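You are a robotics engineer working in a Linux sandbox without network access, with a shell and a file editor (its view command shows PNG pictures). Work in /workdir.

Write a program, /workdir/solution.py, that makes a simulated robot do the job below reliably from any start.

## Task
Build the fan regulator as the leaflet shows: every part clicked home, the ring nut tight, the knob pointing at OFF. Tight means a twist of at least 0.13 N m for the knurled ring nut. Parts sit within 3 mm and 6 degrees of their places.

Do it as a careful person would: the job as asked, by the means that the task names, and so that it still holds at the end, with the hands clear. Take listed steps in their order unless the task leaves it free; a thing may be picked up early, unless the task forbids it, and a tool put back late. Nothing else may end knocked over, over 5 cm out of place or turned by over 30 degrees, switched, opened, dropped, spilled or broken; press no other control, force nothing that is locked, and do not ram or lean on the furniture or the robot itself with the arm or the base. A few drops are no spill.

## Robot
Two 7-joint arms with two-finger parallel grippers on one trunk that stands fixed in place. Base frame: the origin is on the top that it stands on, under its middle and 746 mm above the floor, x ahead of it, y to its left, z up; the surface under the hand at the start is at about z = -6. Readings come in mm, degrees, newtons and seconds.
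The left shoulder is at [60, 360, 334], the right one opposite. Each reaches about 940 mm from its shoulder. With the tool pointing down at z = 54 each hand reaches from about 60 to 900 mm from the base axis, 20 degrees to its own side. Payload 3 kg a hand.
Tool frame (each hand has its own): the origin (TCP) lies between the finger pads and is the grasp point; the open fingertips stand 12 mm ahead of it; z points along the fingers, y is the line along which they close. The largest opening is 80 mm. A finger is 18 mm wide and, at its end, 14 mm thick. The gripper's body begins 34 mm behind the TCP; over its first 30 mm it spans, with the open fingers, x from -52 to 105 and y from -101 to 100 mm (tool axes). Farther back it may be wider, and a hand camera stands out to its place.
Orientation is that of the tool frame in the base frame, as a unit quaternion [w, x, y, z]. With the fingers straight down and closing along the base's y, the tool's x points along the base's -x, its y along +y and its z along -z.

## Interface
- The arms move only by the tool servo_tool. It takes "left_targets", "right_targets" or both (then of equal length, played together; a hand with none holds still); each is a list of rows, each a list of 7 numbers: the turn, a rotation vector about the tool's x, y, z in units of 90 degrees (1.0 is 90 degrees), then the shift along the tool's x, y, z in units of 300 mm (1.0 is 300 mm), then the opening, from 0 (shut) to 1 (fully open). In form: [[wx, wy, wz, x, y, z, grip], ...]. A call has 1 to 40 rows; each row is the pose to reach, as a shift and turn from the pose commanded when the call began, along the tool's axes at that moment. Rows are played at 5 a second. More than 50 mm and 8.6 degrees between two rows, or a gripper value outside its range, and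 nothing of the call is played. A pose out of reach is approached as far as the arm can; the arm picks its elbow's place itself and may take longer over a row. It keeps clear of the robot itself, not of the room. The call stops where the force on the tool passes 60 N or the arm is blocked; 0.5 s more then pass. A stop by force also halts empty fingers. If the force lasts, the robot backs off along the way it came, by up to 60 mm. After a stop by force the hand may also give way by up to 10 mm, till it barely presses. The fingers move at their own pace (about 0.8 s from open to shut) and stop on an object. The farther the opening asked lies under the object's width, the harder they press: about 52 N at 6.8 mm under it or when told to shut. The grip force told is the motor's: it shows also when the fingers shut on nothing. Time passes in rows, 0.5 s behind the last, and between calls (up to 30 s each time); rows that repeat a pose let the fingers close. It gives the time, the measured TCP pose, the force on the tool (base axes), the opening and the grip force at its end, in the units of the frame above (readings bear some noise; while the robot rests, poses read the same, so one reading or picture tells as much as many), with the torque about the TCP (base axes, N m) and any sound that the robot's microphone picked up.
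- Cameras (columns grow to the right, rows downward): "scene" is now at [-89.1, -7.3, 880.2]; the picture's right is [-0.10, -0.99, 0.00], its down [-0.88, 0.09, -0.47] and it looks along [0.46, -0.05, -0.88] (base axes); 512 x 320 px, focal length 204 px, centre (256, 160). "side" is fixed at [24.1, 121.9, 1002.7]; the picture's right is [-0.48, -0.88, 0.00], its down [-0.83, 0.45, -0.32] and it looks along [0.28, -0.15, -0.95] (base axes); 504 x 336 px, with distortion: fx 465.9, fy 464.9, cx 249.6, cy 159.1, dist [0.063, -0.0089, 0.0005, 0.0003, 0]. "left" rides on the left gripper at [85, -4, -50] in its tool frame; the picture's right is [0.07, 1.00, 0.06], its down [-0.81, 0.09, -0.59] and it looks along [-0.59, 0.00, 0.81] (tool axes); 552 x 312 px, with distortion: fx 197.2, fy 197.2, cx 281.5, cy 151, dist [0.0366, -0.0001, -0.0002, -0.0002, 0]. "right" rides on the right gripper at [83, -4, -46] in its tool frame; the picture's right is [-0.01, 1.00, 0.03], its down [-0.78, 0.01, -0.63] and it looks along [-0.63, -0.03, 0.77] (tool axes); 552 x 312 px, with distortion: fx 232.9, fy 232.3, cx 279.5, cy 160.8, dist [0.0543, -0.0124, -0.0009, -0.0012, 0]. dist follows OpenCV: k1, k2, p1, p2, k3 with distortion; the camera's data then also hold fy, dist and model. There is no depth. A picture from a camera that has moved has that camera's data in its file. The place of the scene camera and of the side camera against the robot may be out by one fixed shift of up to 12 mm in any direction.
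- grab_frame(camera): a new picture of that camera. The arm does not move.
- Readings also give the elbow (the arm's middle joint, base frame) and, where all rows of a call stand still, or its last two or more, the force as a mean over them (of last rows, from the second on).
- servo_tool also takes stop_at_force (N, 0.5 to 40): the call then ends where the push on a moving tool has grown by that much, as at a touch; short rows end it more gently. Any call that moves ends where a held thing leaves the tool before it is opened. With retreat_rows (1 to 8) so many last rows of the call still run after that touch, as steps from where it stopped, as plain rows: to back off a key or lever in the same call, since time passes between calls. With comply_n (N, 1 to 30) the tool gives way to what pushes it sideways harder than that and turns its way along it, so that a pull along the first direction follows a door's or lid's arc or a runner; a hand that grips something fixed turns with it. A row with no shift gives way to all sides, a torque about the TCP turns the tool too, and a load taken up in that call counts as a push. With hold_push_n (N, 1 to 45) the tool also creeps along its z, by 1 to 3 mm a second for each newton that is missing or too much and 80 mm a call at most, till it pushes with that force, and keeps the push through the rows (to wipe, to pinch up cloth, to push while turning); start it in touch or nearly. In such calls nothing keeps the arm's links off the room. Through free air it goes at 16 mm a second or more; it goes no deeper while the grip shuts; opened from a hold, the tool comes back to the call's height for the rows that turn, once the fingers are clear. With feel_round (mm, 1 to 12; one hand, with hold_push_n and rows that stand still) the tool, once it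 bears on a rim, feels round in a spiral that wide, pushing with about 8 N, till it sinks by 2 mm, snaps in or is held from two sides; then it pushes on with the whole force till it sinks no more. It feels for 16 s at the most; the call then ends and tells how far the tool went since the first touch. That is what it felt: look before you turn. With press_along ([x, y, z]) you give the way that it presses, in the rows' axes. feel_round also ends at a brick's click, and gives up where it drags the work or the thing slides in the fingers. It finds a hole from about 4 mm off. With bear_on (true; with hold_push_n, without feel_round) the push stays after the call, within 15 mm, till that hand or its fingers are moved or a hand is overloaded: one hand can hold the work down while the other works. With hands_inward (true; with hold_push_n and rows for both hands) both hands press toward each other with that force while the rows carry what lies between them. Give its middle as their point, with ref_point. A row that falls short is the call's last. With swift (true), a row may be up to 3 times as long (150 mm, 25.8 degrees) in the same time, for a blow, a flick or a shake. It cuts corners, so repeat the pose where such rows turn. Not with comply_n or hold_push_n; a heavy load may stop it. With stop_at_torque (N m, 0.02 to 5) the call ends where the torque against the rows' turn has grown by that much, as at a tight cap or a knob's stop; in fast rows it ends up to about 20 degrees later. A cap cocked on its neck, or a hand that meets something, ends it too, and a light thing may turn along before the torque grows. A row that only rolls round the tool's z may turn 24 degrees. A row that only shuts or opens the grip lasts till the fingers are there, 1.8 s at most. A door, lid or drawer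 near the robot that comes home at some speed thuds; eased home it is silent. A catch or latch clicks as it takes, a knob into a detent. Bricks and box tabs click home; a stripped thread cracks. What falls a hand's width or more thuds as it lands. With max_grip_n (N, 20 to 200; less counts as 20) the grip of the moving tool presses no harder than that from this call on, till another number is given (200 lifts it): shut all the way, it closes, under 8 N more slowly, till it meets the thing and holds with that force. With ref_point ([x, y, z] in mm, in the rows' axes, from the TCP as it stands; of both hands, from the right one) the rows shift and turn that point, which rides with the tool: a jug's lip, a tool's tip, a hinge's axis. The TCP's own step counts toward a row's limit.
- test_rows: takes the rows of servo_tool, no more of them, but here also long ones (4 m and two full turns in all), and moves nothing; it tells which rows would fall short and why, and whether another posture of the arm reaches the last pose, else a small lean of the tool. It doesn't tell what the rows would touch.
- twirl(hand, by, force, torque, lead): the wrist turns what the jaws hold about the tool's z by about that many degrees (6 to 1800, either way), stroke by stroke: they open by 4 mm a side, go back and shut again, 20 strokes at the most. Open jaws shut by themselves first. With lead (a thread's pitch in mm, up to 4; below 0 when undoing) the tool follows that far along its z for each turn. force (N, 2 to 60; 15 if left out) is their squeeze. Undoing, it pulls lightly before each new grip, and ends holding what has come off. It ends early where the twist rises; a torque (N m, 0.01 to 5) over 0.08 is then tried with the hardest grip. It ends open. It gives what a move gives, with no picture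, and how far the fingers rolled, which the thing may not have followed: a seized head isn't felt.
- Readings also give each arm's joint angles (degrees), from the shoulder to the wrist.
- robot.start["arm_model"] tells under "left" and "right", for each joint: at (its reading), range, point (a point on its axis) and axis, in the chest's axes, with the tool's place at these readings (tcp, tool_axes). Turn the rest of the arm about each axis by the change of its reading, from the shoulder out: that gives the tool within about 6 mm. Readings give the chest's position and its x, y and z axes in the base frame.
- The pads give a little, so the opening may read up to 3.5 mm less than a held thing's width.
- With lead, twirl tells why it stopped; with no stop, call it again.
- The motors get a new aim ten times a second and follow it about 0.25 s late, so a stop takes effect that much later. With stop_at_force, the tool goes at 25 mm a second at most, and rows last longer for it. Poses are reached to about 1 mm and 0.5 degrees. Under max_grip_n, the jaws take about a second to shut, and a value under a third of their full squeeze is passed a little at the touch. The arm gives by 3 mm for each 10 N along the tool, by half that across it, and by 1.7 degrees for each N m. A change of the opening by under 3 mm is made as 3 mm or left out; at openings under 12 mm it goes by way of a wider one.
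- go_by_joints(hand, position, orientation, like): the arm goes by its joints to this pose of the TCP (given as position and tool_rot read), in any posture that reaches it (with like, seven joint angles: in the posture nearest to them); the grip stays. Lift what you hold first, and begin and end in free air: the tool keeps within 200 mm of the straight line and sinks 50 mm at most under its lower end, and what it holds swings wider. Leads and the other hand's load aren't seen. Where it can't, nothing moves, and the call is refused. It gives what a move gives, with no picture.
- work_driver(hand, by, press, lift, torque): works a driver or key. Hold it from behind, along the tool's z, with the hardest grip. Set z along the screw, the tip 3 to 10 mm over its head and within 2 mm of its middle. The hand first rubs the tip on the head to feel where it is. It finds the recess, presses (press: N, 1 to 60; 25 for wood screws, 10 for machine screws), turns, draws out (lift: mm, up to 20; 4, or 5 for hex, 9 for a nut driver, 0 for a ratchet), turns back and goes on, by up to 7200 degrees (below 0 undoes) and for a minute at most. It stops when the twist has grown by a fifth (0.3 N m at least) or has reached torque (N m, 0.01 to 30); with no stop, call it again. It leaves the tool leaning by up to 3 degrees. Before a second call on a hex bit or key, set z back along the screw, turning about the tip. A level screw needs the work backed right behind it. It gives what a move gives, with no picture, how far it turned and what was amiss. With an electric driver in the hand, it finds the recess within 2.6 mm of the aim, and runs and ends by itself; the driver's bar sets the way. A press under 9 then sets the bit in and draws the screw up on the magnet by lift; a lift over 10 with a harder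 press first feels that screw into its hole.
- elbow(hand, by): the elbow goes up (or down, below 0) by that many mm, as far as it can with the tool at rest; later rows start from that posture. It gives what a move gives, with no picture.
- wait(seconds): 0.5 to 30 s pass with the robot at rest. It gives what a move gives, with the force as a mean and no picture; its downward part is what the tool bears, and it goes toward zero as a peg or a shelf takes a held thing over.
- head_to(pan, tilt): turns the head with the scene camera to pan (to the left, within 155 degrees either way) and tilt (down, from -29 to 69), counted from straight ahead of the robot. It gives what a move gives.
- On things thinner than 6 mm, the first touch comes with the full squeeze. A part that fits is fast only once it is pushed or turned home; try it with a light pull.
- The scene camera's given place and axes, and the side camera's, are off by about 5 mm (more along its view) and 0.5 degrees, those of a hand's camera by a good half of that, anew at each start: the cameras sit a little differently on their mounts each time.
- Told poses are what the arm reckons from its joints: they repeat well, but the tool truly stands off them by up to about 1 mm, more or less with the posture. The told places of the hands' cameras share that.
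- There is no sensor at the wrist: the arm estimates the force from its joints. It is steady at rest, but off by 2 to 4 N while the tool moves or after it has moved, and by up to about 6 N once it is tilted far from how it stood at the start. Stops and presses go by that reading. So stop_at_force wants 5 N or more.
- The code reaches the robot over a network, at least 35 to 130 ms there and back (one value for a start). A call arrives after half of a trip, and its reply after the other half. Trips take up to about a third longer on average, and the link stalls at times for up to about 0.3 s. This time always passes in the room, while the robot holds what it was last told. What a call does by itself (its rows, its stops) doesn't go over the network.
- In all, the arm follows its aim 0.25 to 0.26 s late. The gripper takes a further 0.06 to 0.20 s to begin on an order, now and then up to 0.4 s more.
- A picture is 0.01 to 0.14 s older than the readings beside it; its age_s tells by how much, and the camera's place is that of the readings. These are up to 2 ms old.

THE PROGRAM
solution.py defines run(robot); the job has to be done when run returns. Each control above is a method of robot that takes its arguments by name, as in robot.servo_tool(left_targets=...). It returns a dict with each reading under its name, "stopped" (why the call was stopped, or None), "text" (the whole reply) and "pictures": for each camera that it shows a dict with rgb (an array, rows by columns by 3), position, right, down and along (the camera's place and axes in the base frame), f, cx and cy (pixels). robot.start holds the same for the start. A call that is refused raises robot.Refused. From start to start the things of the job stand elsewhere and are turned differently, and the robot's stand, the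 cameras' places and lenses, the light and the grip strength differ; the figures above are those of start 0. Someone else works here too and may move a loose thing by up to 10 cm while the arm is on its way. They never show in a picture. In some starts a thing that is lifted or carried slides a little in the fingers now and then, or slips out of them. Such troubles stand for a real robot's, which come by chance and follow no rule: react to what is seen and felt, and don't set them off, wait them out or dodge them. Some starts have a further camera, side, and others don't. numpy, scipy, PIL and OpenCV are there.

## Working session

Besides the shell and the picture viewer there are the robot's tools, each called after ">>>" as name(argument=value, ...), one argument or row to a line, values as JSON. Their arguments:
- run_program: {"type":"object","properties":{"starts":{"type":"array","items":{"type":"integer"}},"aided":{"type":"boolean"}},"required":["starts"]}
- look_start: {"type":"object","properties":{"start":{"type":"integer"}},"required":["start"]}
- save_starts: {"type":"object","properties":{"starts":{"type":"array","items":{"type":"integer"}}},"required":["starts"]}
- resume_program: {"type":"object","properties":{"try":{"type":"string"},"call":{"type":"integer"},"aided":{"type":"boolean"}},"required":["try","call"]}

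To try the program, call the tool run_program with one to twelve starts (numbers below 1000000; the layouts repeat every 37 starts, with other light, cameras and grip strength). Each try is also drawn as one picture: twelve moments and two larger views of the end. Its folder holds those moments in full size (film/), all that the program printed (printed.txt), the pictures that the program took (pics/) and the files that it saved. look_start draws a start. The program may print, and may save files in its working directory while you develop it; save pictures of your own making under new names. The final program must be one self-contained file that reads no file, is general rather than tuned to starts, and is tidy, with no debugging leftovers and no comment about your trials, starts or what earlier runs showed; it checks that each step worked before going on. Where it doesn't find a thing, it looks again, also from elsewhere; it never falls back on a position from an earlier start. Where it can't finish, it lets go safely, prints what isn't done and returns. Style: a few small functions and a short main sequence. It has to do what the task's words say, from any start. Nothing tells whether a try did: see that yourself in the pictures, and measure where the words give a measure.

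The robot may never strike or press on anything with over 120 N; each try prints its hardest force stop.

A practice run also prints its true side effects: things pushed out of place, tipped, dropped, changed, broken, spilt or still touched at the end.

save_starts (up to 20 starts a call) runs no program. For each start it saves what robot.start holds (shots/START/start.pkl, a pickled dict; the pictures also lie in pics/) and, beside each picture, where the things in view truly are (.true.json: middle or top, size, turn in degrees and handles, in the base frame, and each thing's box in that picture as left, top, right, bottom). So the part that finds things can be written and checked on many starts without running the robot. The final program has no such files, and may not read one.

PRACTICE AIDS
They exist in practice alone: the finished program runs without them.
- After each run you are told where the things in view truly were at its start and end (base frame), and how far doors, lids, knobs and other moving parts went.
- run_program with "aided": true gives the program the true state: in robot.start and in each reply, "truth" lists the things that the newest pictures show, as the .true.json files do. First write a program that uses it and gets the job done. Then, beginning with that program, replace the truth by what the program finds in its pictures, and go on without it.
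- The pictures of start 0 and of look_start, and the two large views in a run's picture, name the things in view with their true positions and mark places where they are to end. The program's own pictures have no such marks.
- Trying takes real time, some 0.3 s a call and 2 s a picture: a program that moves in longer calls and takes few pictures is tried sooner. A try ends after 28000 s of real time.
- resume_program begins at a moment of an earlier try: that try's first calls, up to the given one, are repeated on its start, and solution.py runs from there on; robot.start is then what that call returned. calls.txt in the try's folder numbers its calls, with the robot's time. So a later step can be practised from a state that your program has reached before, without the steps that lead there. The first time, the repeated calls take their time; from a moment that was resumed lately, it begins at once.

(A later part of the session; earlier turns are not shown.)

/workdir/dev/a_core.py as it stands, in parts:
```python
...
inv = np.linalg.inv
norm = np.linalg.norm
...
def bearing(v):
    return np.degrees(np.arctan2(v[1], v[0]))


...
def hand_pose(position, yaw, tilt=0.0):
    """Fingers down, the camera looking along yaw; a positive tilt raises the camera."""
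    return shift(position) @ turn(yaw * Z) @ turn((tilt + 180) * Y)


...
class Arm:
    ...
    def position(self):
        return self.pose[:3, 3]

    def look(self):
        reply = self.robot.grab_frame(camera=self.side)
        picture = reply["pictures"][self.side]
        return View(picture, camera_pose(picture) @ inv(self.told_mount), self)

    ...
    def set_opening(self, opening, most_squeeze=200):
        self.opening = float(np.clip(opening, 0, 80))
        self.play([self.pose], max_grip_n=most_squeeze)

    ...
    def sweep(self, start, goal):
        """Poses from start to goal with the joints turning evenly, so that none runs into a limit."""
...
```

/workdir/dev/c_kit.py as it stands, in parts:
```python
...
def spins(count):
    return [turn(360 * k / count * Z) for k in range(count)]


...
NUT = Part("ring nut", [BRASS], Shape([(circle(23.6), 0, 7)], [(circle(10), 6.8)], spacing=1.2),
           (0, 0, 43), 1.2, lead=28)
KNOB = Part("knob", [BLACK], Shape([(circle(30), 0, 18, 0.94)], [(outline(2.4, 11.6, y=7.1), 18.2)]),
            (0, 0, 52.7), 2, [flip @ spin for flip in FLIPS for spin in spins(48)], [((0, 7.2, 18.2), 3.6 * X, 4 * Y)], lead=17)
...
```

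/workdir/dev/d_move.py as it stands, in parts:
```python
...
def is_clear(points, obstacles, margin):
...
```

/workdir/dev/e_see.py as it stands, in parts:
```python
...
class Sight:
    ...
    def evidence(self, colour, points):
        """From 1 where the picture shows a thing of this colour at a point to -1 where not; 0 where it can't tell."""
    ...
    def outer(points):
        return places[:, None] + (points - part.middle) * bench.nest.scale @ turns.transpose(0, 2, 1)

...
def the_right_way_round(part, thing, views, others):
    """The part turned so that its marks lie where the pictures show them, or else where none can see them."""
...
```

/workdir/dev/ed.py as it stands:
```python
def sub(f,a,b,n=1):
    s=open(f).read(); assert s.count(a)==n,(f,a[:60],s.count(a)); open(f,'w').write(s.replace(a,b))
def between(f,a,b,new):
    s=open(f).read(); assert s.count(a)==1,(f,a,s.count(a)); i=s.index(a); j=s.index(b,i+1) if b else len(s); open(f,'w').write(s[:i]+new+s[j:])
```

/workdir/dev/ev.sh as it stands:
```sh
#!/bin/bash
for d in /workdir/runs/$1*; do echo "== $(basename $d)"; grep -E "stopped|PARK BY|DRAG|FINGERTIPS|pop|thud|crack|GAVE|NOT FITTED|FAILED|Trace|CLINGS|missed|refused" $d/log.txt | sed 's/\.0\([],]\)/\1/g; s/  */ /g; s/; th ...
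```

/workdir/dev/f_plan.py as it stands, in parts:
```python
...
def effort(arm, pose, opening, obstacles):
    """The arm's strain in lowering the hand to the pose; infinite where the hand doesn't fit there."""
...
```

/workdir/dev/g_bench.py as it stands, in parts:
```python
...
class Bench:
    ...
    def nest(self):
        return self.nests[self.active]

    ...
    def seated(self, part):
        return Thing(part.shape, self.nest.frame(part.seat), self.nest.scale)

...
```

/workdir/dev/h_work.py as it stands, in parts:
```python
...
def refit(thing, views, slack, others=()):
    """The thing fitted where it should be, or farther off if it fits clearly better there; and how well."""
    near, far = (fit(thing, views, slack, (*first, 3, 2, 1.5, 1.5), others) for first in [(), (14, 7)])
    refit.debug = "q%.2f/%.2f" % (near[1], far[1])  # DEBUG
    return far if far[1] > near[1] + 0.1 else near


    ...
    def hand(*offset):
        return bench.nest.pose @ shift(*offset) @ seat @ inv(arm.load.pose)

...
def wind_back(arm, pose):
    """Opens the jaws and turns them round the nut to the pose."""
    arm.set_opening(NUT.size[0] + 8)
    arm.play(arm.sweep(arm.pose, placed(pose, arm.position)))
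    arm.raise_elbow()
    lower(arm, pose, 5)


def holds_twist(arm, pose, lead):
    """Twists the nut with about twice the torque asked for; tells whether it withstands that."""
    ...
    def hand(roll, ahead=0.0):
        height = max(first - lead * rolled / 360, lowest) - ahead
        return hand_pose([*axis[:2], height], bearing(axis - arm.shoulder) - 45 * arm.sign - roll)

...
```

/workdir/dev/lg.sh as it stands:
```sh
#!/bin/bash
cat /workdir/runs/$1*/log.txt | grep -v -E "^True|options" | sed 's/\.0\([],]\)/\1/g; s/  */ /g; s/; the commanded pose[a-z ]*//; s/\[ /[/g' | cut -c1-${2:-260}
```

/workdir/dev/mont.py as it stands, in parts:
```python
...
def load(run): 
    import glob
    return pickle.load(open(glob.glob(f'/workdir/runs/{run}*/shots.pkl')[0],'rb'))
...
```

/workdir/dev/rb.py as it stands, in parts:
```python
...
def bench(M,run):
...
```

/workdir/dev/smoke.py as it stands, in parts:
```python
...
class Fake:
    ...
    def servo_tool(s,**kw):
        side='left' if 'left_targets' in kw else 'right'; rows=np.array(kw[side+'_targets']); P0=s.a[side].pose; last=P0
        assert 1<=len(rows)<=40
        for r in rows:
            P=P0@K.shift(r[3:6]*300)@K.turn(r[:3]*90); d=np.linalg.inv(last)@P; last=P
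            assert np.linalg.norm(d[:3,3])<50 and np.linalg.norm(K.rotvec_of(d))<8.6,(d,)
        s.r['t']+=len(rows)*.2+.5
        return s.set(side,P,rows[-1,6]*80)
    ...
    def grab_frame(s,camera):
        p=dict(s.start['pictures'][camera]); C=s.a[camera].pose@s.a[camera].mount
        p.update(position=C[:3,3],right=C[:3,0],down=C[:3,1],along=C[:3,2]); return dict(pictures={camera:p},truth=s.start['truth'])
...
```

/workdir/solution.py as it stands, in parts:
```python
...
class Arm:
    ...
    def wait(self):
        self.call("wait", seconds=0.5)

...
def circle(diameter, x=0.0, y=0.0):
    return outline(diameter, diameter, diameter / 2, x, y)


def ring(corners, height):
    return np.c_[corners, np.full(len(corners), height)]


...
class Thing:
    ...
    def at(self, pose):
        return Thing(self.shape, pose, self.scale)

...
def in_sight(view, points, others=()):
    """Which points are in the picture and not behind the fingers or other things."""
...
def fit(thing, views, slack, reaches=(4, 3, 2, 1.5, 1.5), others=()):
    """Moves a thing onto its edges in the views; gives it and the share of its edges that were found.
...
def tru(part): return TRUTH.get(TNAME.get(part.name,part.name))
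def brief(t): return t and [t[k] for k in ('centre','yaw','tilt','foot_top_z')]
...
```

```bash
cd /workdir/dev; ./lg.sh 053_start6 200 | grep -vE " short |ELBOW| stock |stroke" | tail -32; echo; ./lg.sh 053_start1011 200 | grep -vE " short |ELBOW| stock |stroke" | tail -22; grep -n twirl /workdir/runs/053_start31/spy.txt | tail -2 | cut -c1-300; sed -i 's/grep -E "stopped|/grep -v stroke $d\/log.txt | grep -E "stopped|/; s/refused" $d\/log.txt/refused"/' ev.sh; cat ev.sh
```

```text
 locate ['r135', 'r137'] q0.81 a0.94 err [-0.8 0.6 -0.2] tilt 0/0 yaw 120
 picked right tilt 0->0 cost -7.5 FINAL w 20.8/22.1 t1287 call 803
 load 138 q0.52/0.52 [-0.01 0.03 -0.4 ] [0. 0.1 0. ] err [0.3 -0. -0.3] tilt 0/0 yaw 120
 host 1 q0.92/0.92 [-0.4 -0.1] [-0.2]
 touch [-0.6 -0.2 13.9] [-0.9 1.5 0.4] 139 err [-0.5 -0.2 -14.7] tilt 0/0 yaw -64
 twirl 80.0 [0.83 0.21 0.56] [-0.7 3.3 -0.6] -6.3 pop 142 [[309, 181, 58], -24, 0, [55, 62]]
 twirl 80.0 [0.53 -0.19 -0.41] [-1. 0.9 0.4] 1.1 pop 144 [[310, 181, 58], -164, 0, [54, 61]]
 twirl 80.0 [0.33 0.21 -0.27] [-1.3 1.6 1.5] -5.8 pop 147 [[310, 182, 56], -154, 0, [53, 60]]
 twirl 80.0 [0.33 0.11 -0.28] [-1.2 1.1 0. ] -2.2 pop 154 [[310, 181, 52], 134, 0, [48, 55]]
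 twirl 32.0 t rose to the torque asked for [0.23 -0.09 -0.06] [-1.6 1.2 0. ] -5.8 pop 156 [[309, 181, 51], -86, 0, [48, 55]]
 twirl 2.0 t rose to the torque asked for [-0.17 0.01 -0.36] [-1.9 1.7 1.2] -2.9 pop 157 [[309, 181, 51], -85, 0, [48, 55]]
 host 3 q0.90/0.90 [-0.7 -0.9] [-0.1]
 inspect 158 q0.60/0.60 [-0.2 -0.1 2.4] [-0.7 0.2 0.9] pop err [-0.3 0.7 -0.4] tilt 1/0 yaw -3
 FINGERTIPS rotary switch
 press 78.6/6 78.2/48 78.1/53 snap
 FINGERTIPS dial plate
 press 57.8/5 57.5/49 57.5/53 snap
 FITTED seated
knob t1656 call 1011
 locate ['r161', 'r163'] q0.57 a0.80 err [-0.8 0.2 -0.8] tilt 0/0 yaw -0
 picked right tilt 0->0 cost -7.6 FINAL w 26.4/28.1 t1708 call 1038
 load 164 q0.61/0.61 [-0.2 0.09 0.76] [0.1 1.3 2.6] err [-1.2 0.9 -1.3] tilt 1/0 yaw -3
 host 1 q0.96/0.96 [0.7 1.3] [0.1]
 touch [0. -0.5 10.8] [-0.3 2.8 0.4] 165 err [-1.2 -0.2 -12.5] tilt 0/1 yaw -3
 touch [-0.3 -0.2 0.9] [-1.4 1.4 1.2] 166 err [-1.2 -0.2 -2.5] tilt 0/1 yaw -3
 press 69.9/4 69.3/27 68.7/32 snap
 host 3 q0.94/0.94 [0.6 1.2] [0.1]
 inspect 167 q0.52/0.54 [-0.1 0.2 -0.1] [-0. 0. 1.3] snap err [-0.6 0.2 -0.6] tilt 0/0 yaw -2
 FITTED seated
 PARK BY JOINTS right [327.3 199.5 125.4] [85.8 41.6 -26.2 90.9 16.9 72.4 84.7]
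 untwist right [87. 30. -29. 82. 12. 91. 87.] UNWIND ODD [19.4 -2.4 -8.7 48.6 -0.6 133.7 10.2]
real 1612 cpu 104 pics 170

 twirl 80.0 [-0.25 -0.56 -0.27] [0.4 -0.1 -0.2] 38.6 139 [[344, 8, 52], 71, 0, [48, 56]]
 twirl 2.0 t rose to the torque asked for [0.15 -0.36 -0.18] [0.1 0.6 -0.2] 25.3 144 [[345, 9, 50], -115, 0, [46, 53]]
 twirl 1.0 t rose to the torque asked for [0.05 -0.46 0.42] [0. -0.2 -0.6] 25.4 145 [[345, 9, 50], -115, 0, [46, 53]]
 host 3 q0.81/0.81 [-0.6 0.4] [-0.6]
 inspect 146 q0.59/0.59 [0. -0.1 0.8] [0.3 -0.3 1.3] err [-1. -0.4 -0.3] tilt 0/0 yaw 13
 FITTED seated
knob t1537 call 926
 locate ['l149', 'l151'] q0.47 a0.91 err [-0.3 1.1 0.5] tilt 31/29
 picked left tilt 0->-25 cost -3.7 w 27.7/29.2 t1564 call 940
 locate ['l152', 'l154'] q0.51 a0.95 err [-0.7 0.5 -0.3] tilt 0/0 yaw 0
 picked left tilt 0->0 cost -7.6 FINAL w 27.4/29.2 t1599 call 963
 load 155 q0.71/0.71 [-0.52 -0.01 0.61] [-0. 2.6 -0.6] err [0. 0.8 -0.6] tilt 2/0 yaw 1
 host 1 q0.95/0.95 [-0.1 0.3] [-0.1]
 touch [-0.1 0. 1.2] [0.4 0.9 2.4] 156 err [-1. 0.7 -1.4] tilt 0/2 yaw 1
 press 70.7/6 68.0/38 67.9/46 NO CLICK
 host 3 q0.84/0.84 [0.4 -0.5] [0.3]
 inspect 157 q0.57/0.57 [0.2 -0.5 0.8] [-0. 0. -2.] err [-0.5 0.7 -0.6] tilt 0/0 yaw 1
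 FINGERTIPS knob
 press 85.3/8 85.3/41 84.2/45 snap
 FITTED seated
 untwist left [58. -16. -34. 69. -10. 124. 20.] 
real 1613 cpu 90 pics 160
572:862 t1469 twirl l {'by': 80, 'force': 30, 'torque': 0.25, 'lead': np.float64(1.4489661875716098)} [342.9, -22.4, 65.7] [-0.9, 0.9, 0.4] [-0.09, -0.12, 0.05] 32.9 0.1 [20, 22, 30, 140, -29, 23, -43] the twist at the wrist rose to the torque asked for {'fingers rolled': 12.0, 'strokes': 2}
580:871 t1487 twirl l {'by': 80, 'force': 30, 'torque': 0.25, 'lead': np.float64(1.4489661875716098)} [343.7, -21.4, 65.9] [0.2, 0.8, 0.8] [-0.17, 0.05, 0.02] 32.9 0.1 [20, 22, 29, 140, -29, 23, -43] the twist at the wrist rose to the torque asked for {'fingers rolled': 12.0, 'strokes': 2}
#!/bin/bash
for d in /workdir/runs/$1*; do echo "== $(basename $d)"; grep -v stroke $d/log.txt | grep -E "stopped|PARK BY|DRAG|FINGERTIPS|pop|thud|crack|GAVE|NOT FITTED|FAILED|Trace|CLINGS|missed|refused" | sed 's/\.0\([],]\)/\1/g; s/  */ /g; s/; the commanded pose[a-z ]*//; s/\[ /[/g' | cut -c1-170 | head -${2:-14}; done
```

```bash
cd /workdir/dev; cat > x10.py <<'E'
import numpy as np
f=open('log.txt','w')
def log(*a): print(*a,file=f,flush=True)
def run(robot):
    def roll(by,grip,**kw):
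        n=int(abs(by)/7.4)+1
        return robot.servo_tool(left_targets=[[0,0,by*k/n/90,0,0,0,grip] for k in range(1,n+1)],**kw)
    def nut(): return [(t['centre'],t['yaw']) for t in robot.grab_frame(camera='left')['truth'] if t['name'] in('knurled ring nut','regulator cover')]
    O=0.41
    robot.servo_tool(left_targets=[[0,0,0,0,0,2/300,O]])
    for tq in (0.2,0.25,0.3):
        out=[]
        for k in range(6):
            r=roll(-100 if k%2==0 else 100,O,stop_at_torque=tq); out.append((r['stopped'] or '-')[:18])
        log('free',tq,out,r['left_joint angles'])
    for tq in (0.25,0.3,0.4,0.6):
        roll(-40,O); robot.servo_tool(left_targets=[[0]*7],max_grip_n=20); a=robot.wait(seconds=.5)
        r=roll(40,0,stop_at_torque=tq); log('20N',tq,r['stopped'],a['left_moment'],r['left_moment'],r.get('heard'),nut())
        robot.servo_tool(left_targets=[[0]*6+[O]],max_grip_n=200)
    for tq in (0.4,0.6,0.9,1.3):
        r=robot.twirl(hand='left',by=60,force=30,torque=tq,lead=1.4); log('twirl',tq,r['stopped'],r.get('fingers rolled'),r.get('heard'),nut())
E
cp x10.py ../solution.py
```

```text
(no output)
```

>>> resume_program(
  try="053_start31",
  call=871,
  aided=true,
)

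```text
start 31: the program ran to its end; ended at 1614 s after 51 calls; force stops 0; side effects: the hand isn't clear of fr dial; picture: runs/054_start31/film.png
truly, at the start (base frame, mm): dial plate middle [461.0, -278.0, 20.0], turned -173.0 degrees; circuit board middle [334.0, 189.0, 21.0], turned 108.0 degrees; rotary switch middle [235.0, -89.0, 19.0], turned -79.0 degrees; large capacitor middle [214.0, 65.0, 12.0], turned 93.0 degrees; medium capacitor middle [253.0, 139.0, 11.0], turned 151.0 degrees; small capacitor middle [407.0, 134.0, 10.0], turned -95.0 degrees; ceramic resistor middle [479.0, -330.0, 10.0], turned -32.0 degrees; terminal block middle [378.0, -283.0, 11.0], turned 41.0 degrees; regulator cover middle [438.0, -171.0, 23.0], turned 101.0 degrees; knurled ring nut middle [297.0, -329.0, 10.0], turned 89.0 degrees; regulator knob middle [301.0, -153.0, 15.0], turned -83.0 degrees; fan regulator leaflet middle [578.0, 81.0, 127.0], turned -78.0 degrees; yellow link lead middle [370.0, -513.0, -4.0]; yellow link plug middle [288.0, -538.0, -1.0], turned 117.0 degrees; regulator base middle [342.0, -23.0, 16.0], turned -76.0 degrees; regulator kit board middle [333.0, -25.0, 6.0], turned -76.0 degrees
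truly, at the end (base frame, mm): dial plate middle [343.0, -23.0, 46.0], turned -77.0 degrees; circuit board middle [343.0, -23.0, 21.0], turned -76.0 degrees; rotary switch middle [343.0, -23.0, 44.0], turned -76.0 degrees; large capacitor middle [336.0, 2.0, 29.0], turned -76.0 degrees; medium capacitor middle [332.0, 19.0, 28.0], turned -77.0 degrees; small capacitor middle [348.0, -46.0, 27.0], turned -75.0 degrees; ceramic resistor middle [351.0, -58.0, 28.0], turned -77.0 degrees; terminal block middle [354.0, -70.0, 28.0], turned 104.0 degrees; regulator cover middle [343.0, -23.0, 31.0], turned -76.0 degrees; knurled ring nut middle [343.0, -23.0, 52.0], turned -92.0 degrees; regulator knob middle [301.0, -154.0, 15.0], turned -83.0 degrees; regulator base middle [343.0, -23.0, 16.0], turned -76.0 degrees; regulator kit board middle [333.0, -25.0, 6.0], turned -76.0 degrees; fan regulator leaflet middle [578.0, 81.0, 127.0], turned -78.0 degrees
```

```bash
cat /workdir/runs/054*/log.txt
```

```text
free 0.2 ['stopped in row 4 (', 'stopped in row 7 (', 'stopped in row 3 (', '-', 'stopped in row 14 ', 'stopped in row 4 ('] [14.1, 24.1, 34.2, 139.3, -34.1, 24.2, -65.3]
free 0.25 ['stopped in row 10 ', '-', '-', '-', '-', '-'] [6.4, 27.0, 41.3, 138.4, -41.4, 26.9, -99.3]
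free 0.3 ['-', 'stopped in row 7 (', '-', '-', '-', '-'] [17.2, 23.3, 31.4, 139.5, -30.8, 23.2, -50.8]
20N 0.25 stopped in row 3 (left hand): the torque grew by the amount asked; the commanded pose is now the measured one [-0.13, 0.1, -0.14] [0.08, -0.07, -0.03] None [([344.0, -23.0, 31.0], -76.0), ([344.0, -23.0, 52.0], -87.0)]
20N 0.3 stopped in row 4 (left hand): the torque grew by the amount asked; the commanded pose is now the measured one [-0.19, 0.11, 0.07] [0.05, 0.05, 0.23] None [([343.0, -22.0, 31.0], -76.0), ([343.0, -22.0, 52.0], -91.0)]
20N 0.4 None [-0.38, 0.21, -0.01] [-0.15, -0.1, 0.33] None [([342.0, -22.0, 31.0], -76.0), ([343.0, -22.0, 52.0], -92.0)]
20N 0.6 None [-0.16, -0.07, 0.19] [0.05, -0.09, 0.21] None [([342.0, -22.0, 31.0], -76.0), ([342.0, -22.0, 52.0], -92.0)]
twirl 0.4 the twist at the wrist rose to the torque asked for 2.0 None [([342.0, -23.0, 31.0], -75.0), ([342.0, -23.0, 52.0], -91.0)]
twirl 0.6 None 60.0 None [([342.0, -23.0, 31.0], -76.0), ([342.0, -23.0, 52.0], -92.0)]
twirl 0.9 None 60.0 None [([343.0, -23.0, 31.0], -76.0), ([343.0, -23.0, 52.0], -92.0)]
twirl 1.3 None 60.0 None [([343.0, -23.0, 31.0], -76.0), ([343.0, -23.0, 52.0], -92.0)]
```

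```bash
cd /workdir/dev; cat > e55.py <<'E'
from ed import *
between('h_work.py','    def hand(roll, ahead=0.0):','def inspect','''    def hand(roll, height):
        return hand_pose([*axis[:2], max(height, lowest)], bearing(axis - arm.shoulder) - 45 * arm.sign - roll)

    play = bench.middles[arm] - bench.nest.position
    axis = bench.nest.position + np.clip(play, -1.5, 1.5) * (norm(play[:2]) < 2.8)
    lowest = (bench.seated(NUT).pose @ inv(arm.load.pose))[2, 3] + 0.8
    height, lead = min(arm.position[2], lowest + 8), 1.5 * arm.load.scale
    for _ in range(20):
        wind_back(arm, hand(-105, height))
        arm.set_opening(0, most_squeeze=20)
        height -= lead * 210 / 360
        arm.play(arm.sweep(arm.pose, hand(105, height - 0.3)))
        log("  stroke", (arm.reply["stopped"] or "")[:70], arm.position - hand(0, height)[:3, 3], arm.force, arm.width, arm.joints[::2], *arm.sounds, arm.look().index, brief(tru(NUT)))  # DEBUG
        if height < lowest and all(holds_twist(arm, hand(0, lowest), lead) for _ in range(2)):
            return True
    return False


''')
E
python e55.py; cat > mkf.sh <<'E'
#!/bin/bash
cd /workdir/dev; cat a_core.py b_fit.py c_kit.py d_move.py e_see.py f_plan.py g_bench.py h_work.py | grep -v '# DEBUG' | python -c "
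import sys,re
s=sys.stdin.read(); s=re.sub(r'\n+(# -{20})',r'\n\n\n\1',s); sys.stdout.write(s.rstrip()+'\n')" > /workdir/solution.py; python undef.py /workdir/solution.py; python -m py_compile /workdir/solution.py; wc /workdir/solution.py
E
chmod +x mkf.sh; ./mkf.sh; cat undef.py; grep -nE "log\(|debug|TRUTH|TAG|trace|\.reply" ../solution.py; awk 'length>120{print FILENAME": "FNR": "length}' ../solution.py | wc -l; python -m pyflakes ../solution.py 2>&1 | head; python -m pycodestyle --max-line-length=120 ../solution.py 2>&1 | head -3; awk 'length>120{print FNR": "$0}' ../solution.py
```

```text
 1680 10167 80009 /workdir/solution.py
import ast,builtins,symtable,sys,re
src=open(sys.argv[1]).read(); top=symtable.symtable(src,'f','exec')
known={s.get_name() for s in top.get_symbols() if s.is_assigned() or s.is_imported() or s.is_namespace()}|set(dir(builtins))
def walk(t):
    for s in t.get_symbols():
        if s.is_global() and s.get_name() not in known: print('undefined',s.get_name(),'in',t.get_name())
    for c in t.get_children(): walk(c)
walk(top)
for n in ast.walk(ast.parse(src)):
    if isinstance(n,(ast.FunctionDef,ast.ClassDef)) and len(re.findall(r'\b%s\b'%n.name,src))<2: print('unused',n.name)
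for n in known-set(dir(builtins)):
    if len(re.findall(r'\b%s\b'%n,src))<2: print('unused',n)
752:    logs = np.log(cv2.GaussianBlur(view.rgb, (0, 0), 0.8) + 10)
9
python3.13: No module named pyflakes
python3.13: No module named pycodestyle
590:             (0, 0, 52.7), 2, [flip @ spin for flip in FLIPS for spin in spins(48)], [((0, 7.2, 18.2), 3.6 * X, 4 * Y)], lead=17)
734:         return option.cost + 2.5 * likeness + abs(option.wrist - option.arm.joints[6]) / 600 + 2 * (option.arm is not bench.active)
871:     rim = outer(np.vstack([*part.shape.corners, part.shape.edges[::len(part.shape.edges) // (50 if part.small else 150), :3]]))
935:         thing, quality = fit(the_right_way_round(part, thing, views, others), views, [3, 3, 1, 8, 8, 10], reaches, others)
960:     votes = np.array([sight.evidence(part.colours[0], points) * in_sight(sight.view, points, others) for sight in sights])
1115:         yield (10 if part is NUT else 3) * effort(arm, seat @ spin @ inv(grasp.held), grasp.width + 8, others), seat @ spin
1152:     ways = [way for way in ring(circle(90), 0) if is_clear(np.vstack([rim + k * way / 4 for k in (1, 2, 3, 4)]), others, 0)]
1460:     load, quality = refit(arm.load, [in_hand], [0.3, 0.1, 3, 0.3, 3, 4] if part is KNOB else [0.1, 0.1, 3, 0.2, 0.3, 0.2])
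1473:     found, quality = refit(host, views, [3, 3, 1, 0, 0, 1], others + ([load.at(views[0].tool @ load.pose)] if load else []))
```

```bash
cd /workdir/dev; cat > e56.py <<'E'
from ed import *
sub('c_kit.py','''for spin in spins(48)], [((0, 7.2''','''for spin in spins(48)],
            [((0, 7.2''')
sub('d_move.py','''        return option.cost + 2.5 * likeness + abs(option.wrist - option.arm.joints[6]) / 600 + 2 * (option.arm is not bench.active)
''','''        detour = abs(option.wrist - option.arm.joints[6]) / 600 + 2 * (option.arm is not bench.active)
        return option.cost + 2.5 * likeness + detour
''')
sub('e_see.py','''    rim = outer(np.vstack([*part.shape.corners, part.shape.edges[::len(part.shape.edges) // (50 if part.small else 150), :3]]))
''','''    edges = part.shape.edges[:, :3]
    rim = outer(np.vstack([*part.shape.corners, edges[::len(edges) // (50 if part.small else 150)]]))
''')
sub('e_see.py','''        thing, quality = fit(the_right_way_round(part, thing, views, others), views, [3, 3, 1, 8, 8, 10], reaches, others)
''','''        thing = the_right_way_round(part, thing, views, others)
        thing, quality = fit(thing, views, [3, 3, 1, 8, 8, 10], reaches, others)
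''')
sub('e_see.py','''    votes = np.array([sight.evidence(part.colours[0], points) * in_sight(sight.view, points, others) for sight in sights])
    return votes.sum() /''','''    votes = [sight.evidence(part.colours[0], points) * in_sight(sight.view, points, others) for sight in sights]
    return np.sum(votes) /''')
sub('f_plan.py','''        yield (10 if part is NUT else 3) * effort(arm, seat @ spin @ inv(grasp.held), grasp.width + 8, others), seat @ spin
''','''        strain = effort(arm, seat @ spin @ inv(grasp.held), grasp.width + 8, others)
        yield (10 if part is NUT else 3) * strain, seat @ spin
''')
sub('f_plan.py','''    ways = [way for way in ring(circle(90), 0) if is_clear(''','''    ways = [way for way in ring(circle(90), 0)
            if is_clear(''')
sub('h_work.py','''    load, quality = refit(arm.load, [in_hand], [0.3, 0.1, 3, 0.3, 3, 4] if part is KNOB else [0.1, 0.1, 3, 0.2, 0.3, 0.2])
''','''    slack = [0.3, 0.1, 3, 0.3, 3, 4] if part is KNOB else [0.1, 0.1, 3, 0.2, 0.3, 0.2]
    load, quality = refit(arm.load, [in_hand], slack)
''')
sub('h_work.py','''    found, quality = refit(host, views, [3, 3, 1, 0, 0, 1], others + ([load.at(views[0].tool @ load.pose)] if load else []))
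''','''    others += [load.at(views[0].tool @ load.pose)] if load else []
    found, quality = refit(host, views, [3, 3, 1, 0, 0, 1], others)
''')
E
python e56.py; ./mkf.sh; awk 'length>120' ../solution.py; ./mkd.sh; mkdir -p old/v55; cp [a-h]_*.py dbg.py old/v55/
```

```text
 1688 10183 80133 /workdir/solution.py
unused __getattr__
unused os
```

>>> run_program(
  starts=[1016,1017,1018,1019,1020,1021,1022,1023,1024,1025,1026,1027],
)

```text
start 1016: the program ran to its end; ended at 2049 s after 1248 calls; force stops 0; side effects: none; picture: runs/055_start1016/film.png
truly, at the start (base frame, mm): dial plate middle [433.0, -81.0, 18.0], turned 162.0 degrees; circuit board middle [338.0, 369.0, 19.0], turned 98.0 degrees; rotary switch middle [188.0, 133.0, 6.0], turned -21.0 degrees; large capacitor middle [210.0, 449.0, 10.0], turned -34.0 degrees; medium capacitor middle [470.0, 117.0, -2.0], turned -158.0 degrees; small capacitor middle [401.0, 277.0, 9.0], turned -44.0 degrees; ceramic resistor middle [375.0, -218.0, -2.0], turned 3.0 degrees; terminal block middle [235.0, 165.0, 10.0], turned -128.0 degrees; regulator cover middle [403.0, -6.0, 21.0], turned 19.0 degrees; knurled ring nut middle [292.0, -177.0, 4.0], turned -128.0 degrees; regulator knob middle [274.0, -18.0, 13.0], turned 173.0 degrees; fan regulator leaflet middle [592.0, 218.0, 126.0], turned -81.0 degrees; yellow link lead middle [377.0, -333.0, -4.0]; yellow link plug middle [343.0, -388.0, -2.0], turned 94.0 degrees; yellow link plug middle [285.0, -352.0, -1.0], turned 109.0 degrees; regulator base middle [339.0, 168.0, 14.0], turned -80.0 degrees
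truly, at the end (base frame, mm): dial plate middle [340.0, 169.0, 43.0], turned -80.0 degrees; circuit board middle [340.0, 169.0, 19.0], turned -80.0 degrees; rotary switch middle [340.0, 169.0, 42.0], turned 100.0 degrees; large capacitor middle [336.0, 194.0, 27.0], turned -80.0 degrees; medium capacitor middle [333.0, 211.0, 26.0], turned 99.0 degrees; small capacitor middle [344.0, 147.0, 25.0], turned 100.0 degrees; ceramic resistor middle [346.0, 136.0, 26.0], turned 100.0 degrees; terminal block middle [348.0, 123.0, 26.0], turned -81.0 degrees; regulator cover middle [340.0, 169.0, 29.0], turned -80.0 degrees; knurled ring nut middle [340.0, 169.0, 49.0], turned -147.0 degrees; regulator knob middle [340.0, 169.0, 62.0], turned -81.0 degrees
Looking again: the ring nut is not where it seemed to be.
Looking again: the knob is not where it seemed to be.

start 1017: the program ran to its end; ended at 1728 s after 1056 calls; force stops 0; side effects: none; picture: runs/055_start1017/film.png
truly, at the start (base frame, mm): dial plate middle [372.0, -157.0, 22.0], turned 165.0 degrees; circuit board middle [458.0, 314.0, 23.0], turned 89.0 degrees; rotary switch middle [397.0, 345.0, 21.0], turned -51.0 degrees; large capacitor middle [513.0, 368.0, 14.0], turned 147.0 degrees; medium capacitor middle [338.0, 163.0, 13.0], turned 75.0 degrees; small capacitor middle [461.0, 80.0, 12.0], turned -108.0 degrees; ceramic resistor middle [228.0, -71.0, 13.0], turned -3.0 degrees; terminal block middle [306.0, 184.0, 13.0], turned -137.0 degrees; regulator cover middle [368.0, -19.0, 25.0], turned 79.0 degrees; knurled ring nut middle [162.0, -205.0, 1.0], turned 96.0 degrees; regulator knob middle [222.0, -26.0, 17.0], turned 42.0 degrees; fan regulator leaflet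 middle [618.0, 58.0, 130.0], turned -100.0 degrees; regulator base middle [380.0, 122.0, 18.0], turned -102.0 degrees; regulator kit board middle [371.0, 124.0, 8.0], turned -102.0 degrees; yellow link lead middle [413.0, 610.0, -1.0]
truly, at the end (base frame, mm): dial plate middle [382.0, 121.0, 48.0], turned -102.0 degrees; circuit board middle [381.0, 121.0, 23.0], turned -102.0 degrees; rotary switch middle [381.0, 121.0, 46.0], turned 76.0 degrees; large capacitor middle [387.0, 146.0, 31.0], turned -102.0 degrees; medium capacitor middle [390.0, 163.0, 30.0], turned -102.0 degrees; small capacitor middle [376.0, 99.0, 29.0], turned -101.0 degrees; ceramic resistor middle [374.0, 87.0, 30.0], turned 78.0 degrees; terminal block middle [371.0, 74.0, 30.0], turned -102.0 degrees; regulator cover middle [381.0, 121.0, 33.0], turned -102.0 degrees; knurled ring nut middle [381.0, 121.0, 54.0], turned 9.0 degrees; regulator knob middle [381.0, 121.0, 68.0], turned -102.0 degrees

start 1018: the program ran to its end; ended at 1550 s after 950 calls; force stops 0; side effects: none; picture: runs/055_start1018/film.png
truly, at the start (base frame, mm): dial plate middle [436.0, -256.0, 18.0], turned 5.0 degrees; circuit board middle [374.0, 243.0, 19.0], turned 127.0 degrees; rotary switch middle [219.0, 23.0, 8.0], turned -158.0 degrees; large capacitor middle [231.0, 318.0, 10.0], turned 67.0 degrees; medium capacitor middle [451.0, 136.0, 9.0], turned 20.0 degrees; small capacitor middle [455.0, -304.0, 8.0], turned 105.0 degrees; ceramic resistor middle [260.0, -200.0, 9.0], turned 120.0 degrees; terminal block middle [419.0, 124.0, 9.0], turned -63.0 degrees; regulator cover middle [397.0, -146.0, 21.0], turned -45.0 degrees; knurled ring nut middle [255.0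, -291.0, 8.0], turned 101.0 degrees; regulator knob middle [235.0, -60.0, 13.0], turned -93.0 degrees; fan regulator leaflet middle [606.0, 89.0, 125.0], turned -85.0 degrees; yellow link plug middle [304.0, -470.0, -3.0], turned 64.0 degrees; yellow link lead middle [375.0, -520.0, -6.0]; yellow link plug middle [303.0, -518.0, -3.0], turned 62.0 degrees; regulator base middle [358.0, 22.0, 14.0], turned -85.0 degrees
truly, at the end (base frame, mm): dial plate middle [359.0, 22.0, 45.0], turned -85.0 degrees; circuit board middle [359.0, 22.0, 19.0], turned -86.0 degrees; rotary switch middle [359.0, 22.0, 44.0], turned 94.0 degrees; large capacitor middle [357.0, 49.0, 28.0], turned -85.0 degrees; medium capacitor middle [355.0, 67.0, 27.0], turned 95.0 degrees; ceramic resistor middle [362.0, -14.0, 26.0], turned -86.0 degrees; terminal block middle [363.0, -28.0, 26.0], turned -85.0 degrees; regulator cover middle [359.0, 22.0, 29.0], turned -85.0 degrees; knurled ring nut middle [359.0, 22.0, 51.0], turned 111.0 degrees; regulator knob middle [359.0, 22.0, 66.0], turned -86.0 degrees
Looking again: the arm was stopped on its way.

start 1019: the program ran to its end; ended at 135 s after 94 calls; force stops 0; side effects: none; picture: runs/055_start1019/film.png
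truly, at the start (base frame, mm): dial plate middle [405.0, -137.0, 23.0], turned -178.0 degrees; circuit board middle [336.0, 365.0, 24.0], turned 122.0 degrees; rotary switch middle [253.0, 138.0, 22.0], turned 87.0 degrees; large capacitor middle [351.0, 462.0, 15.0], turned -89.0 degrees; medium capacitor middle [337.0, 27.0, 14.0], turned 64.0 degrees; small capacitor middle [415.0, 250.0, 13.0], turned 19.0 degrees; ceramic resistor middle [466.0, -178.0, 13.0], turned -3.0 degrees; terminal block middle [197.0, -20.0, 8.0], turned 171.0 degrees; regulator cover middle [405.0, 122.0, 26.0], turned -89.0 degrees; knurled ring nut middle [233.0, -130.0, 13.0], turned 20.0 degrees; regulator knob middle [168.0, 50.0, 6.0], turned -170.0 degrees; fan regulator leaflet middle [558.0, 104.0, 129.0], turned -84.0 degrees; yellow link lead middle [352.0, -386.0, -1.0]; yellow link plug middle [305.0, -379.0, 2.0], turned 124.0 degrees; regulator base middle [323.0, 142.0, 19.0], turned -83.0 degrees; regulator kit board middle [313.0, 141.0, 9.0], turned -83.0 degrees
truly, at the end (base frame, mm): dial plate middle [405.0, -137.0, 23.0], turned -178.0 degrees; circuit board middle [336.0, 365.0, 24.0], turned 122.0 degrees; rotary switch middle [253.0, 138.0, 22.0], turned 87.0 degrees; large capacitor middle [351.0, 462.0, 15.0], turned -89.0 degrees; medium capacitor middle [337.0, 27.0, 14.0], turned 64.0 degrees; small capacitor middle [415.0, 250.0, 13.0], turned 19.0 degrees; ceramic resistor middle [466.0, -178.0, 13.0], turned -3.0 degrees; terminal block middle [197.0, -20.0, 8.0], turned 171.0 degrees; regulator cover middle [405.0, 122.0, 26.0], turned -89.0 degrees; knurled ring nut middle [233.0, -130.0, 13.0], turned 20.0 degrees; regulator knob middle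 [168.0, 50.0, 6.0], turned -170.0 degrees
Stopped: the arm was stopped on its way. Not fitted: circuit board, rotary switch, small capacitor, medium capacitor, large capacitor, terminal block, ceramic resistor, cover, dial plate, ring nut, knob

start 1020: the program ran to its end; ended at 1534 s after 902 calls; force stops 0; side effects: none; picture: runs/055_start1020/film.png
truly, at the start (base frame, mm): dial plate middle [384.0, -179.0, 22.0], turned 163.0 degrees; circuit board middle [440.0, 302.0, 23.0], turned -89.0 degrees; rotary switch middle [230.0, -93.0, 21.0], turned -133.0 degrees; large capacitor middle [294.0, 426.0, 14.0], turned 67.0 degrees; medium capacitor middle [325.0, -126.0, 13.0], turned -135.0 degrees; small capacitor middle [396.0, 244.0, 12.0], turned -164.0 degrees; ceramic resistor middle [465.0, -243.0, 1.0], turned 70.0 degrees; terminal block middle [294.0, 92.0, 13.0], turned 4.0 degrees; regulator cover middle [421.0, -57.0, 25.0], turned 53.0 degrees; knurled ring nut middle [172.0, -176.0, 0.0], turned 156.0 degrees; regulator knob middle [199.0, -46.0, 5.0], turned -101.0 degrees; fan regulator leaflet middle [620.0, 83.0, 129.0], turned -100.0 degrees; yellow link lead middle [257.0, -374.0, 0.0]; yellow link plug middle [222.0, -439.0, 1.0], turned 106.0 degrees; yellow link plug middle [173.0, -371.0, 1.0], turned 115.0 degrees; regulator base middle [370.0, 102.0, 18.0], turned -98.0 degrees
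truly, at the end (base frame, mm): dial plate middle [370.0, 102.0, 48.0], turned -98.0 degrees; circuit board middle [371.0, 102.0, 23.0], turned -98.0 degrees; rotary switch middle [371.0, 102.0, 47.0], turned 82.0 degrees; large capacitor middle [375.0, 128.0, 31.0], turned -98.0 degrees; medium capacitor middle [377.0, 145.0, 30.0], turned 82.0 degrees; small capacitor middle [368.0, 79.0, 29.0], turned -98.0 degrees; ceramic resistor middle [366.0, 67.0, 30.0], turned 82.0 degrees; terminal block middle [364.0, 54.0, 30.0], turned 82.0 degrees; regulator cover middle [371.0, 102.0, 33.0], turned -98.0 degrees; knurled ring nut middle [371.0, 102.0, 54.0], turned 14.0 degrees; regulator knob middle [371.0, 102.0, 68.0], turned -98.0 degrees

start 1021: the program ran to its end; ended at 1515 s after 891 calls; force stops 0; side effects: none; picture: runs/055_start1021/film.png
truly, at the start (base frame, mm): dial plate middle [420.0, -315.0, 23.0], turned -14.0 degrees; circuit board middle [395.0, 172.0, 24.0], turned 92.0 degrees; rotary switch middle [288.0, 273.0, 22.0], turned -161.0 degrees; large capacitor middle [195.0, 217.0, 4.0], turned 160.0 degrees; medium capacitor middle [299.0, 188.0, 14.0], turned 123.0 degrees; small capacitor middle [369.0, -194.0, 14.0], turned 152.0 degrees; ceramic resistor middle [366.0, -284.0, 14.0], turned 147.0 degrees; terminal block middle [367.0, -381.0, 14.0], turned -101.0 degrees; regulator cover middle [456.0, -18.0, 26.0], turned -85.0 degrees; knurled ring nut middle [292.0, -347.0, 13.0], turned -76.0 degrees; regulator knob middle [218.0, -145.0, 12.0], turned -89.0 degrees; fan regulator leaflet middle [611.0, 53.0, 130.0], turned -89.0 degrees; regulator base middle [363.0, -40.0, 19.0], turned -89.0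 degrees; regulator kit board middle [353.0, -40.0, 10.0], turned -89.0 degrees
truly, at the end (base frame, mm): dial plate middle [364.0, -41.0, 50.0], turned -90.0 degrees; circuit board middle [363.0, -41.0, 24.0], turned -89.0 degrees; rotary switch middle [363.0, -41.0, 48.0], turned 91.0 degrees; large capacitor middle [363.0, -14.0, 33.0], turned 91.0 degrees; medium capacitor middle [363.0, 3.0, 32.0], turned 91.0 degrees; small capacitor middle [364.0, -64.0, 31.0], turned 91.0 degrees; ceramic resistor middle [364.0, -76.0, 31.0], turned 91.0 degrees; terminal block middle [364.0, -90.0, 31.0], turned 91.0 degrees; regulator cover middle [363.0, -41.0, 34.0], turned -89.0 degrees; knurled ring nut middle [363.0, -41.0, 56.0], turned 137.0 degrees; regulator knob middle [363.0, -41.0, 70.0], turned -90.0 degrees

start 1022: the program ran to its end; ended at 1893 s after 1158 calls; force stops 0; side effects: none; picture: runs/055_start1022/film.png
truly, at the start (base frame, mm): dial plate middle [427.0, -231.0, 20.0], turned 180.0 degrees; circuit board middle [358.0, 248.0, 21.0], turned 100.0 degrees; rotary switch middle [270.0, 256.0, 19.0], turned 48.0 degrees; large capacitor middle [248.0, 333.0, 13.0], turned 48.0 degrees; medium capacitor middle [347.0, 142.0, 12.0], turned -114.0 degrees; small capacitor middle [418.0, 128.0, 11.0], turned -161.0 degrees; ceramic resistor middle [235.0, 15.0, 11.0], turned -70.0 degrees; terminal block middle [192.0, 44.0, 0.0], turned -168.0 degrees; regulator cover middle [387.0, -92.0, 24.0], turned -169.0 degrees; knurled ring nut middle [240.0, -376.0, -1.0], turned 178.0 degrees; regulator knob middle [214.0, -87.0, 9.0], turned -170.0 degrees; fan regulator leaflet middle [596.0, 90.0, 128.0],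 turned -86.0 degrees; regulator base middle [345.0, 33.0, 16.0], turned -83.0 degrees; regulator kit board middle [335.0, 32.0, 7.0], turned -83.0 degrees; yellow link lead middle [344.0, -525.0, -3.0]
truly, at the end (base frame, mm): dial plate middle [345.0, 33.0, 47.0], turned -83.0 degrees; circuit board middle [345.0, 33.0, 21.0], turned -84.0 degrees; rotary switch middle [345.0, 33.0, 45.0], turned -84.0 degrees; large capacitor middle [342.0, 59.0, 30.0], turned -83.0 degrees; medium capacitor middle [340.0, 76.0, 29.0], turned -83.0 degrees; small capacitor middle [348.0, 10.0, 28.0], turned -82.0 degrees; ceramic resistor middle [349.0, -2.0, 28.0], turned -84.0 degrees; terminal block middle [350.0, -15.0, 28.0], turned -84.0 degrees; regulator cover middle [345.0, 33.0, 31.0], turned -84.0 degrees; knurled ring nut middle [345.0, 33.0, 52.0], turned -24.0 degrees; regulator knob middle [345.0, 33.0, 66.0], turned -86.0 degrees
Looking again: the arm was stopped on its way.
Looking again: the arm was stopped on its way.
Looking again: the arm was stopped on its way.

start 1023: the program ran to its end; ended at 1639 s after 992 calls; force stops 0; side effects: none; picture: runs/055_start1023/film.png
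truly, at the start (base frame, mm): dial plate middle [331.0, -269.0, 17.0], turned -14.0 degrees; circuit board middle [417.0, 198.0, 18.0], turned -92.0 degrees; rotary switch middle [348.0, 334.0, 16.0], turned 73.0 degrees; large capacitor middle [298.0, 248.0, 9.0], turned 140.0 degrees; medium capacitor middle [469.0, 29.0, -3.0], turned -45.0 degrees; small capacitor middle [450.0, 83.0, 7.0], turned -14.0 degrees; ceramic resistor middle [181.0, -46.0, 2.0], turned -172.0 degrees; terminal block middle [410.0, -361.0, -3.0], turned -100.0 degrees; regulator cover middle [362.0, -142.0, 20.0], turned -19.0 degrees; knurled ring nut middle [185.0, -222.0, 7.0], turned -157.0 degrees; regulator knob middle [217.0, -137.0, 12.0], turned 21.0 degrees; fan regulator leaflet middle [592.0, -33.0, 125.0], turned -99.0 degrees; regulator base middle [338.0, 10.0, 13.0], turned -101.0 degrees; regulator kit board middle [329.0, 12.0, 4.0], turned -101.0 degrees
truly, at the end (base frame, mm): dial plate middle [339.0, 9.0, 43.0], turned -101.0 degrees; circuit board middle [339.0, 9.0, 18.0], turned -102.0 degrees; rotary switch middle [339.0, 9.0, 41.0], turned 79.0 degrees; large capacitor middle [344.0, 34.0, 26.0], turned 78.0 degrees; medium capacitor middle [347.0, 51.0, 25.0], turned 78.0 degrees; small capacitor middle [334.0, -13.0, 24.0], turned -102.0 degrees; ceramic resistor middle [332.0, -24.0, 25.0], turned -101.0 degrees; terminal block middle [329.0, -37.0, 25.0], turned -102.0 degrees; regulator cover middle [339.0, 9.0, 28.0], turned -101.0 degrees; knurled ring nut middle [339.0, 9.0, 48.0], turned -116.0 degrees; regulator knob middle [339.0, 9.0, 62.0], turned -100.0 degrees
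Looking again: the large capacitor is not where it seemed to be.

start 1024: the program ran to its end; ended at 1724 s after 1025 calls; force stops 0; side effects: none; picture: runs/055_start1024/film.png
truly, at the start (base frame, mm): dial plate middle [393.0, -256.0, 24.0], turned 25.0 degrees; circuit board middle [369.0, 219.0, 24.0], turned 94.0 degrees; rotary switch middle [302.0, 276.0, 23.0], turned -19.0 degrees; large capacitor middle [217.0, 261.0, 16.0], turned 32.0 degrees; medium capacitor middle [308.0, -276.0, 15.0], turned 150.0 degrees; small capacitor middle [456.0, 172.0, 3.0], turned 65.0 degrees; ceramic resistor middle [182.0, -177.0, 3.0], turned 13.0 degrees; terminal block middle [435.0, -2.0, 15.0], turned 7.0 degrees; regulator cover middle [348.0, -152.0, 27.0], turned 178.0 degrees; knurled ring nut middle [209.0, -337.0, 2.0], turned -20.0 degrees; regulator knob middle [230.0, -59.0, 19.0], turned 132.0 degrees; fan regulator leaflet middle [589.0, 66.0, 132.0], turned -91.0 degrees; yellow link lead middle [305.0, -526.0, 3.0]
truly, at the end (base frame, mm): dial plate middle [338.0, 12.0, 49.0], turned -88.0 degrees; circuit board middle [337.0, 12.0, 25.0], turned -89.0 degrees; rotary switch middle [337.0, 12.0, 48.0], turned -89.0 degrees; large capacitor middle [337.0, 38.0, 33.0], turned -89.0 degrees; medium capacitor middle [337.0, 55.0, 32.0], turned 91.0 degrees; small capacitor middle [338.0, -11.0, 31.0], turned 91.0 degrees; ceramic resistor middle [338.0, -22.0, 31.0], turned 92.0 degrees; terminal block middle [339.0, -35.0, 31.0], turned -88.0 degrees; regulator cover middle [337.0, 12.0, 34.0], turned -89.0 degrees; knurled ring nut middle [337.0, 12.0, 55.0], turned -44.0 degrees; regulator knob middle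 [337.0, 12.0, 69.0], turned -90.0 degrees
Looking again: the rotary switch is not where it seemed to be.

start 1025: the program ran to its end; ended at 1629 s after 992 calls; force stops 0; side effects: none; picture: runs/055_start1025/film.png
truly, at the start (base frame, mm): dial plate middle [346.0, -330.0, 23.0], turned -38.0 degrees; circuit board middle [433.0, 154.0, 24.0], turned -130.0 degrees; rotary switch middle [301.0, 179.0, 22.0], turned -109.0 degrees; large capacitor middle [456.0, 241.0, 15.0], turned 23.0 degrees; medium capacitor middle [282.0, 8.0, 14.0], turned 44.0 degrees; small capacitor middle [366.0, 103.0, 13.0], turned 123.0 degrees; ceramic resistor middle [259.0, -353.0, 14.0], turned 171.0 degrees; terminal block middle [163.0, -207.0, 2.0], turned 23.0 degrees; regulator cover middle [328.0, -203.0, 26.0], turned -129.0 degrees; regulator knob middle [222.0, -123.0, 18.0], turned -70.0 degrees; fan regulator leaflet middle [586.0, -45.0, 130.0], turned -102.0 degrees; yellow link lead middle [213.0, -526.0, -1.0]; yellow link plug middle [180.0, -566.0, 2.0], turned 88.0 degrees
truly, at the end (base frame, mm): dial plate middle [350.0, -43.0, 50.0], turned -101.0 degrees; circuit board middle [351.0, -43.0, 24.0], turned -102.0 degrees; rotary switch middle [351.0, -43.0, 49.0], turned 78.0 degrees; large capacitor middle [356.0, -17.0, 33.0], turned 78.0 degrees; medium capacitor middle [360.0, 0.0, 32.0], turned 78.0 degrees; small capacitor middle [346.0, -67.0, 31.0], turned 78.0 degrees; ceramic resistor middle [343.0, -79.0, 31.0], turned 78.0 degrees; terminal block middle [341.0, -92.0, 31.0], turned 78.0 degrees; regulator cover middle [351.0, -43.0, 34.0], turned -102.0 degrees; regulator knob middle [351.0, -43.0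, 70.0], turned -100.0 degrees

start 1026: the program ran to its end; ended at 1748 s after 1098 calls; force stops 1, the hardest at 62 N; side effects: none; picture: runs/055_start1026/film.png
truly, at the start (base frame, mm): dial plate middle [409.0, -103.0, 21.0], turned -158.0 degrees; circuit board middle [384.0, 363.0, 22.0], turned -85.0 degrees; rotary switch middle [264.0, 519.0, 9.0], turned 92.0 degrees; large capacitor middle [248.0, 417.0, 13.0], turned 7.0 degrees; medium capacitor middle [285.0, 380.0, 12.0], turned 160.0 degrees; small capacitor middle [329.0, 253.0, 11.0], turned 179.0 degrees; ceramic resistor middle [237.0, 2.0, 12.0], turned -155.0 degrees; terminal block middle [250.0, 167.0, 12.0], turned -47.0 degrees; regulator cover middle [374.0, -4.0, 24.0], turned 80.0 degrees; knurled ring nut middle [278.0, -124.0, 11.0], turned -154.0 degrees; regulator knob middle [193.0, 120.0, 5.0], turned -11.0 degrees; fan regulator leaflet middle [599.0, 198.0, 129.0], turned -91.0 degrees; regulator base middle [354.0, 162.0, 17.0], turned -88.0 degrees; regulator kit board middle [345.0, 162.0, 8.0], turned -88.0 degrees; yellow link lead middle [267.0, 686.0, -2.0]; yellow link plug middle [177.0, 645.0, 1.0], turned 95.0 degrees
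truly, at the end (base frame, mm): dial plate middle [355.0, 163.0, 46.0], turned -88.0 degrees; circuit board middle [355.0, 163.0, 22.0], turned -88.0 degrees; rotary switch middle [355.0, 163.0, 45.0], turned -89.0 degrees; large capacitor middle [354.0, 189.0, 30.0], turned -88.0 degrees; medium capacitor middle [354.0, 206.0, 29.0], turned -88.0 degrees; small capacitor middle [356.0, 141.0, 28.0], turned -88.0 degrees; ceramic resistor middle [357.0, 129.0, 29.0], turned 92.0 degrees; terminal block middle [357.0, 116.0, 29.0], turned -88.0 degrees; regulator cover middle [355.0, 163.0, 32.0], turned -88.0 degrees; knurled ring nut middle [355.0, 163.0, 52.0], turned -31.0 degrees; regulator knob middle [355.0, 163.0, 66.0], turned -88.0 degrees

start 1027: the program ran to its end; ended at 1910 s after 1174 calls; force stops 0; side effects: none; picture: runs/055_start1027/film.png
truly, at the start (base frame, mm): dial plate middle [430.0, -102.0, 23.0], turned 178.0 degrees; circuit board middle [379.0, 373.0, 24.0], turned -87.0 degrees; rotary switch middle [294.0, -12.0, 22.0], turned -2.0 degrees; large capacitor middle [193.0, 192.0, 4.0], turned 102.0 degrees; medium capacitor middle [302.0, 191.0, 15.0], turned -168.0 degrees; small capacitor middle [412.0, 203.0, 14.0], turned 120.0 degrees; ceramic resistor middle [207.0, 1.0, 3.0], turned 112.0 degrees; terminal block middle [219.0, 39.0, 8.0], turned -175.0 degrees; regulator cover middle [396.0, 0.0, 27.0], turned -1.0 degrees; knurled ring nut middle [220.0, -131.0, 2.0], turned 144.0 degrees; regulator knob middle [255.0, 60.0, 19.0], turned 6.0 degrees; fan regulator leaflet middle [586.0, 171.0, 131.0], turned -83.0 degrees; regulator base middle [354.0, 165.0, 20.0], turned -85.0 degrees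; regulator kit board middle [344.0, 165.0, 10.0], turned -85.0 degrees
truly, at the end (base frame, mm): dial plate middle [355.0, 166.0, 50.0], turned -84.0 degrees; circuit board middle [354.0, 166.0, 25.0], turned -84.0 degrees; rotary switch middle [354.0, 166.0, 48.0], turned 96.0 degrees; large capacitor middle [352.0, 192.0, 33.0], turned 96.0 degrees; medium capacitor middle [350.0, 209.0, 32.0], turned -85.0 degrees; small capacitor middle [356.0, 142.0, 31.0], turned -84.0 degrees; ceramic resistor middle [358.0, 130.0, 31.0], turned 96.0 degrees; terminal block middle [359.0, 117.0, 31.0], turned -86.0 degrees; regulator cover middle [354.0, 166.0, 34.0], turned -84.0 degrees; knurled ring nut middle [354.0, 166.0, 56.0], turned 108.0 degrees; regulator knob middle [354.0, 166.0, 70.0], turned -85.0 degrees
Looking again: the arm was stopped on its way.
Looking again: the medium capacitor is not where it seemed to be.
```

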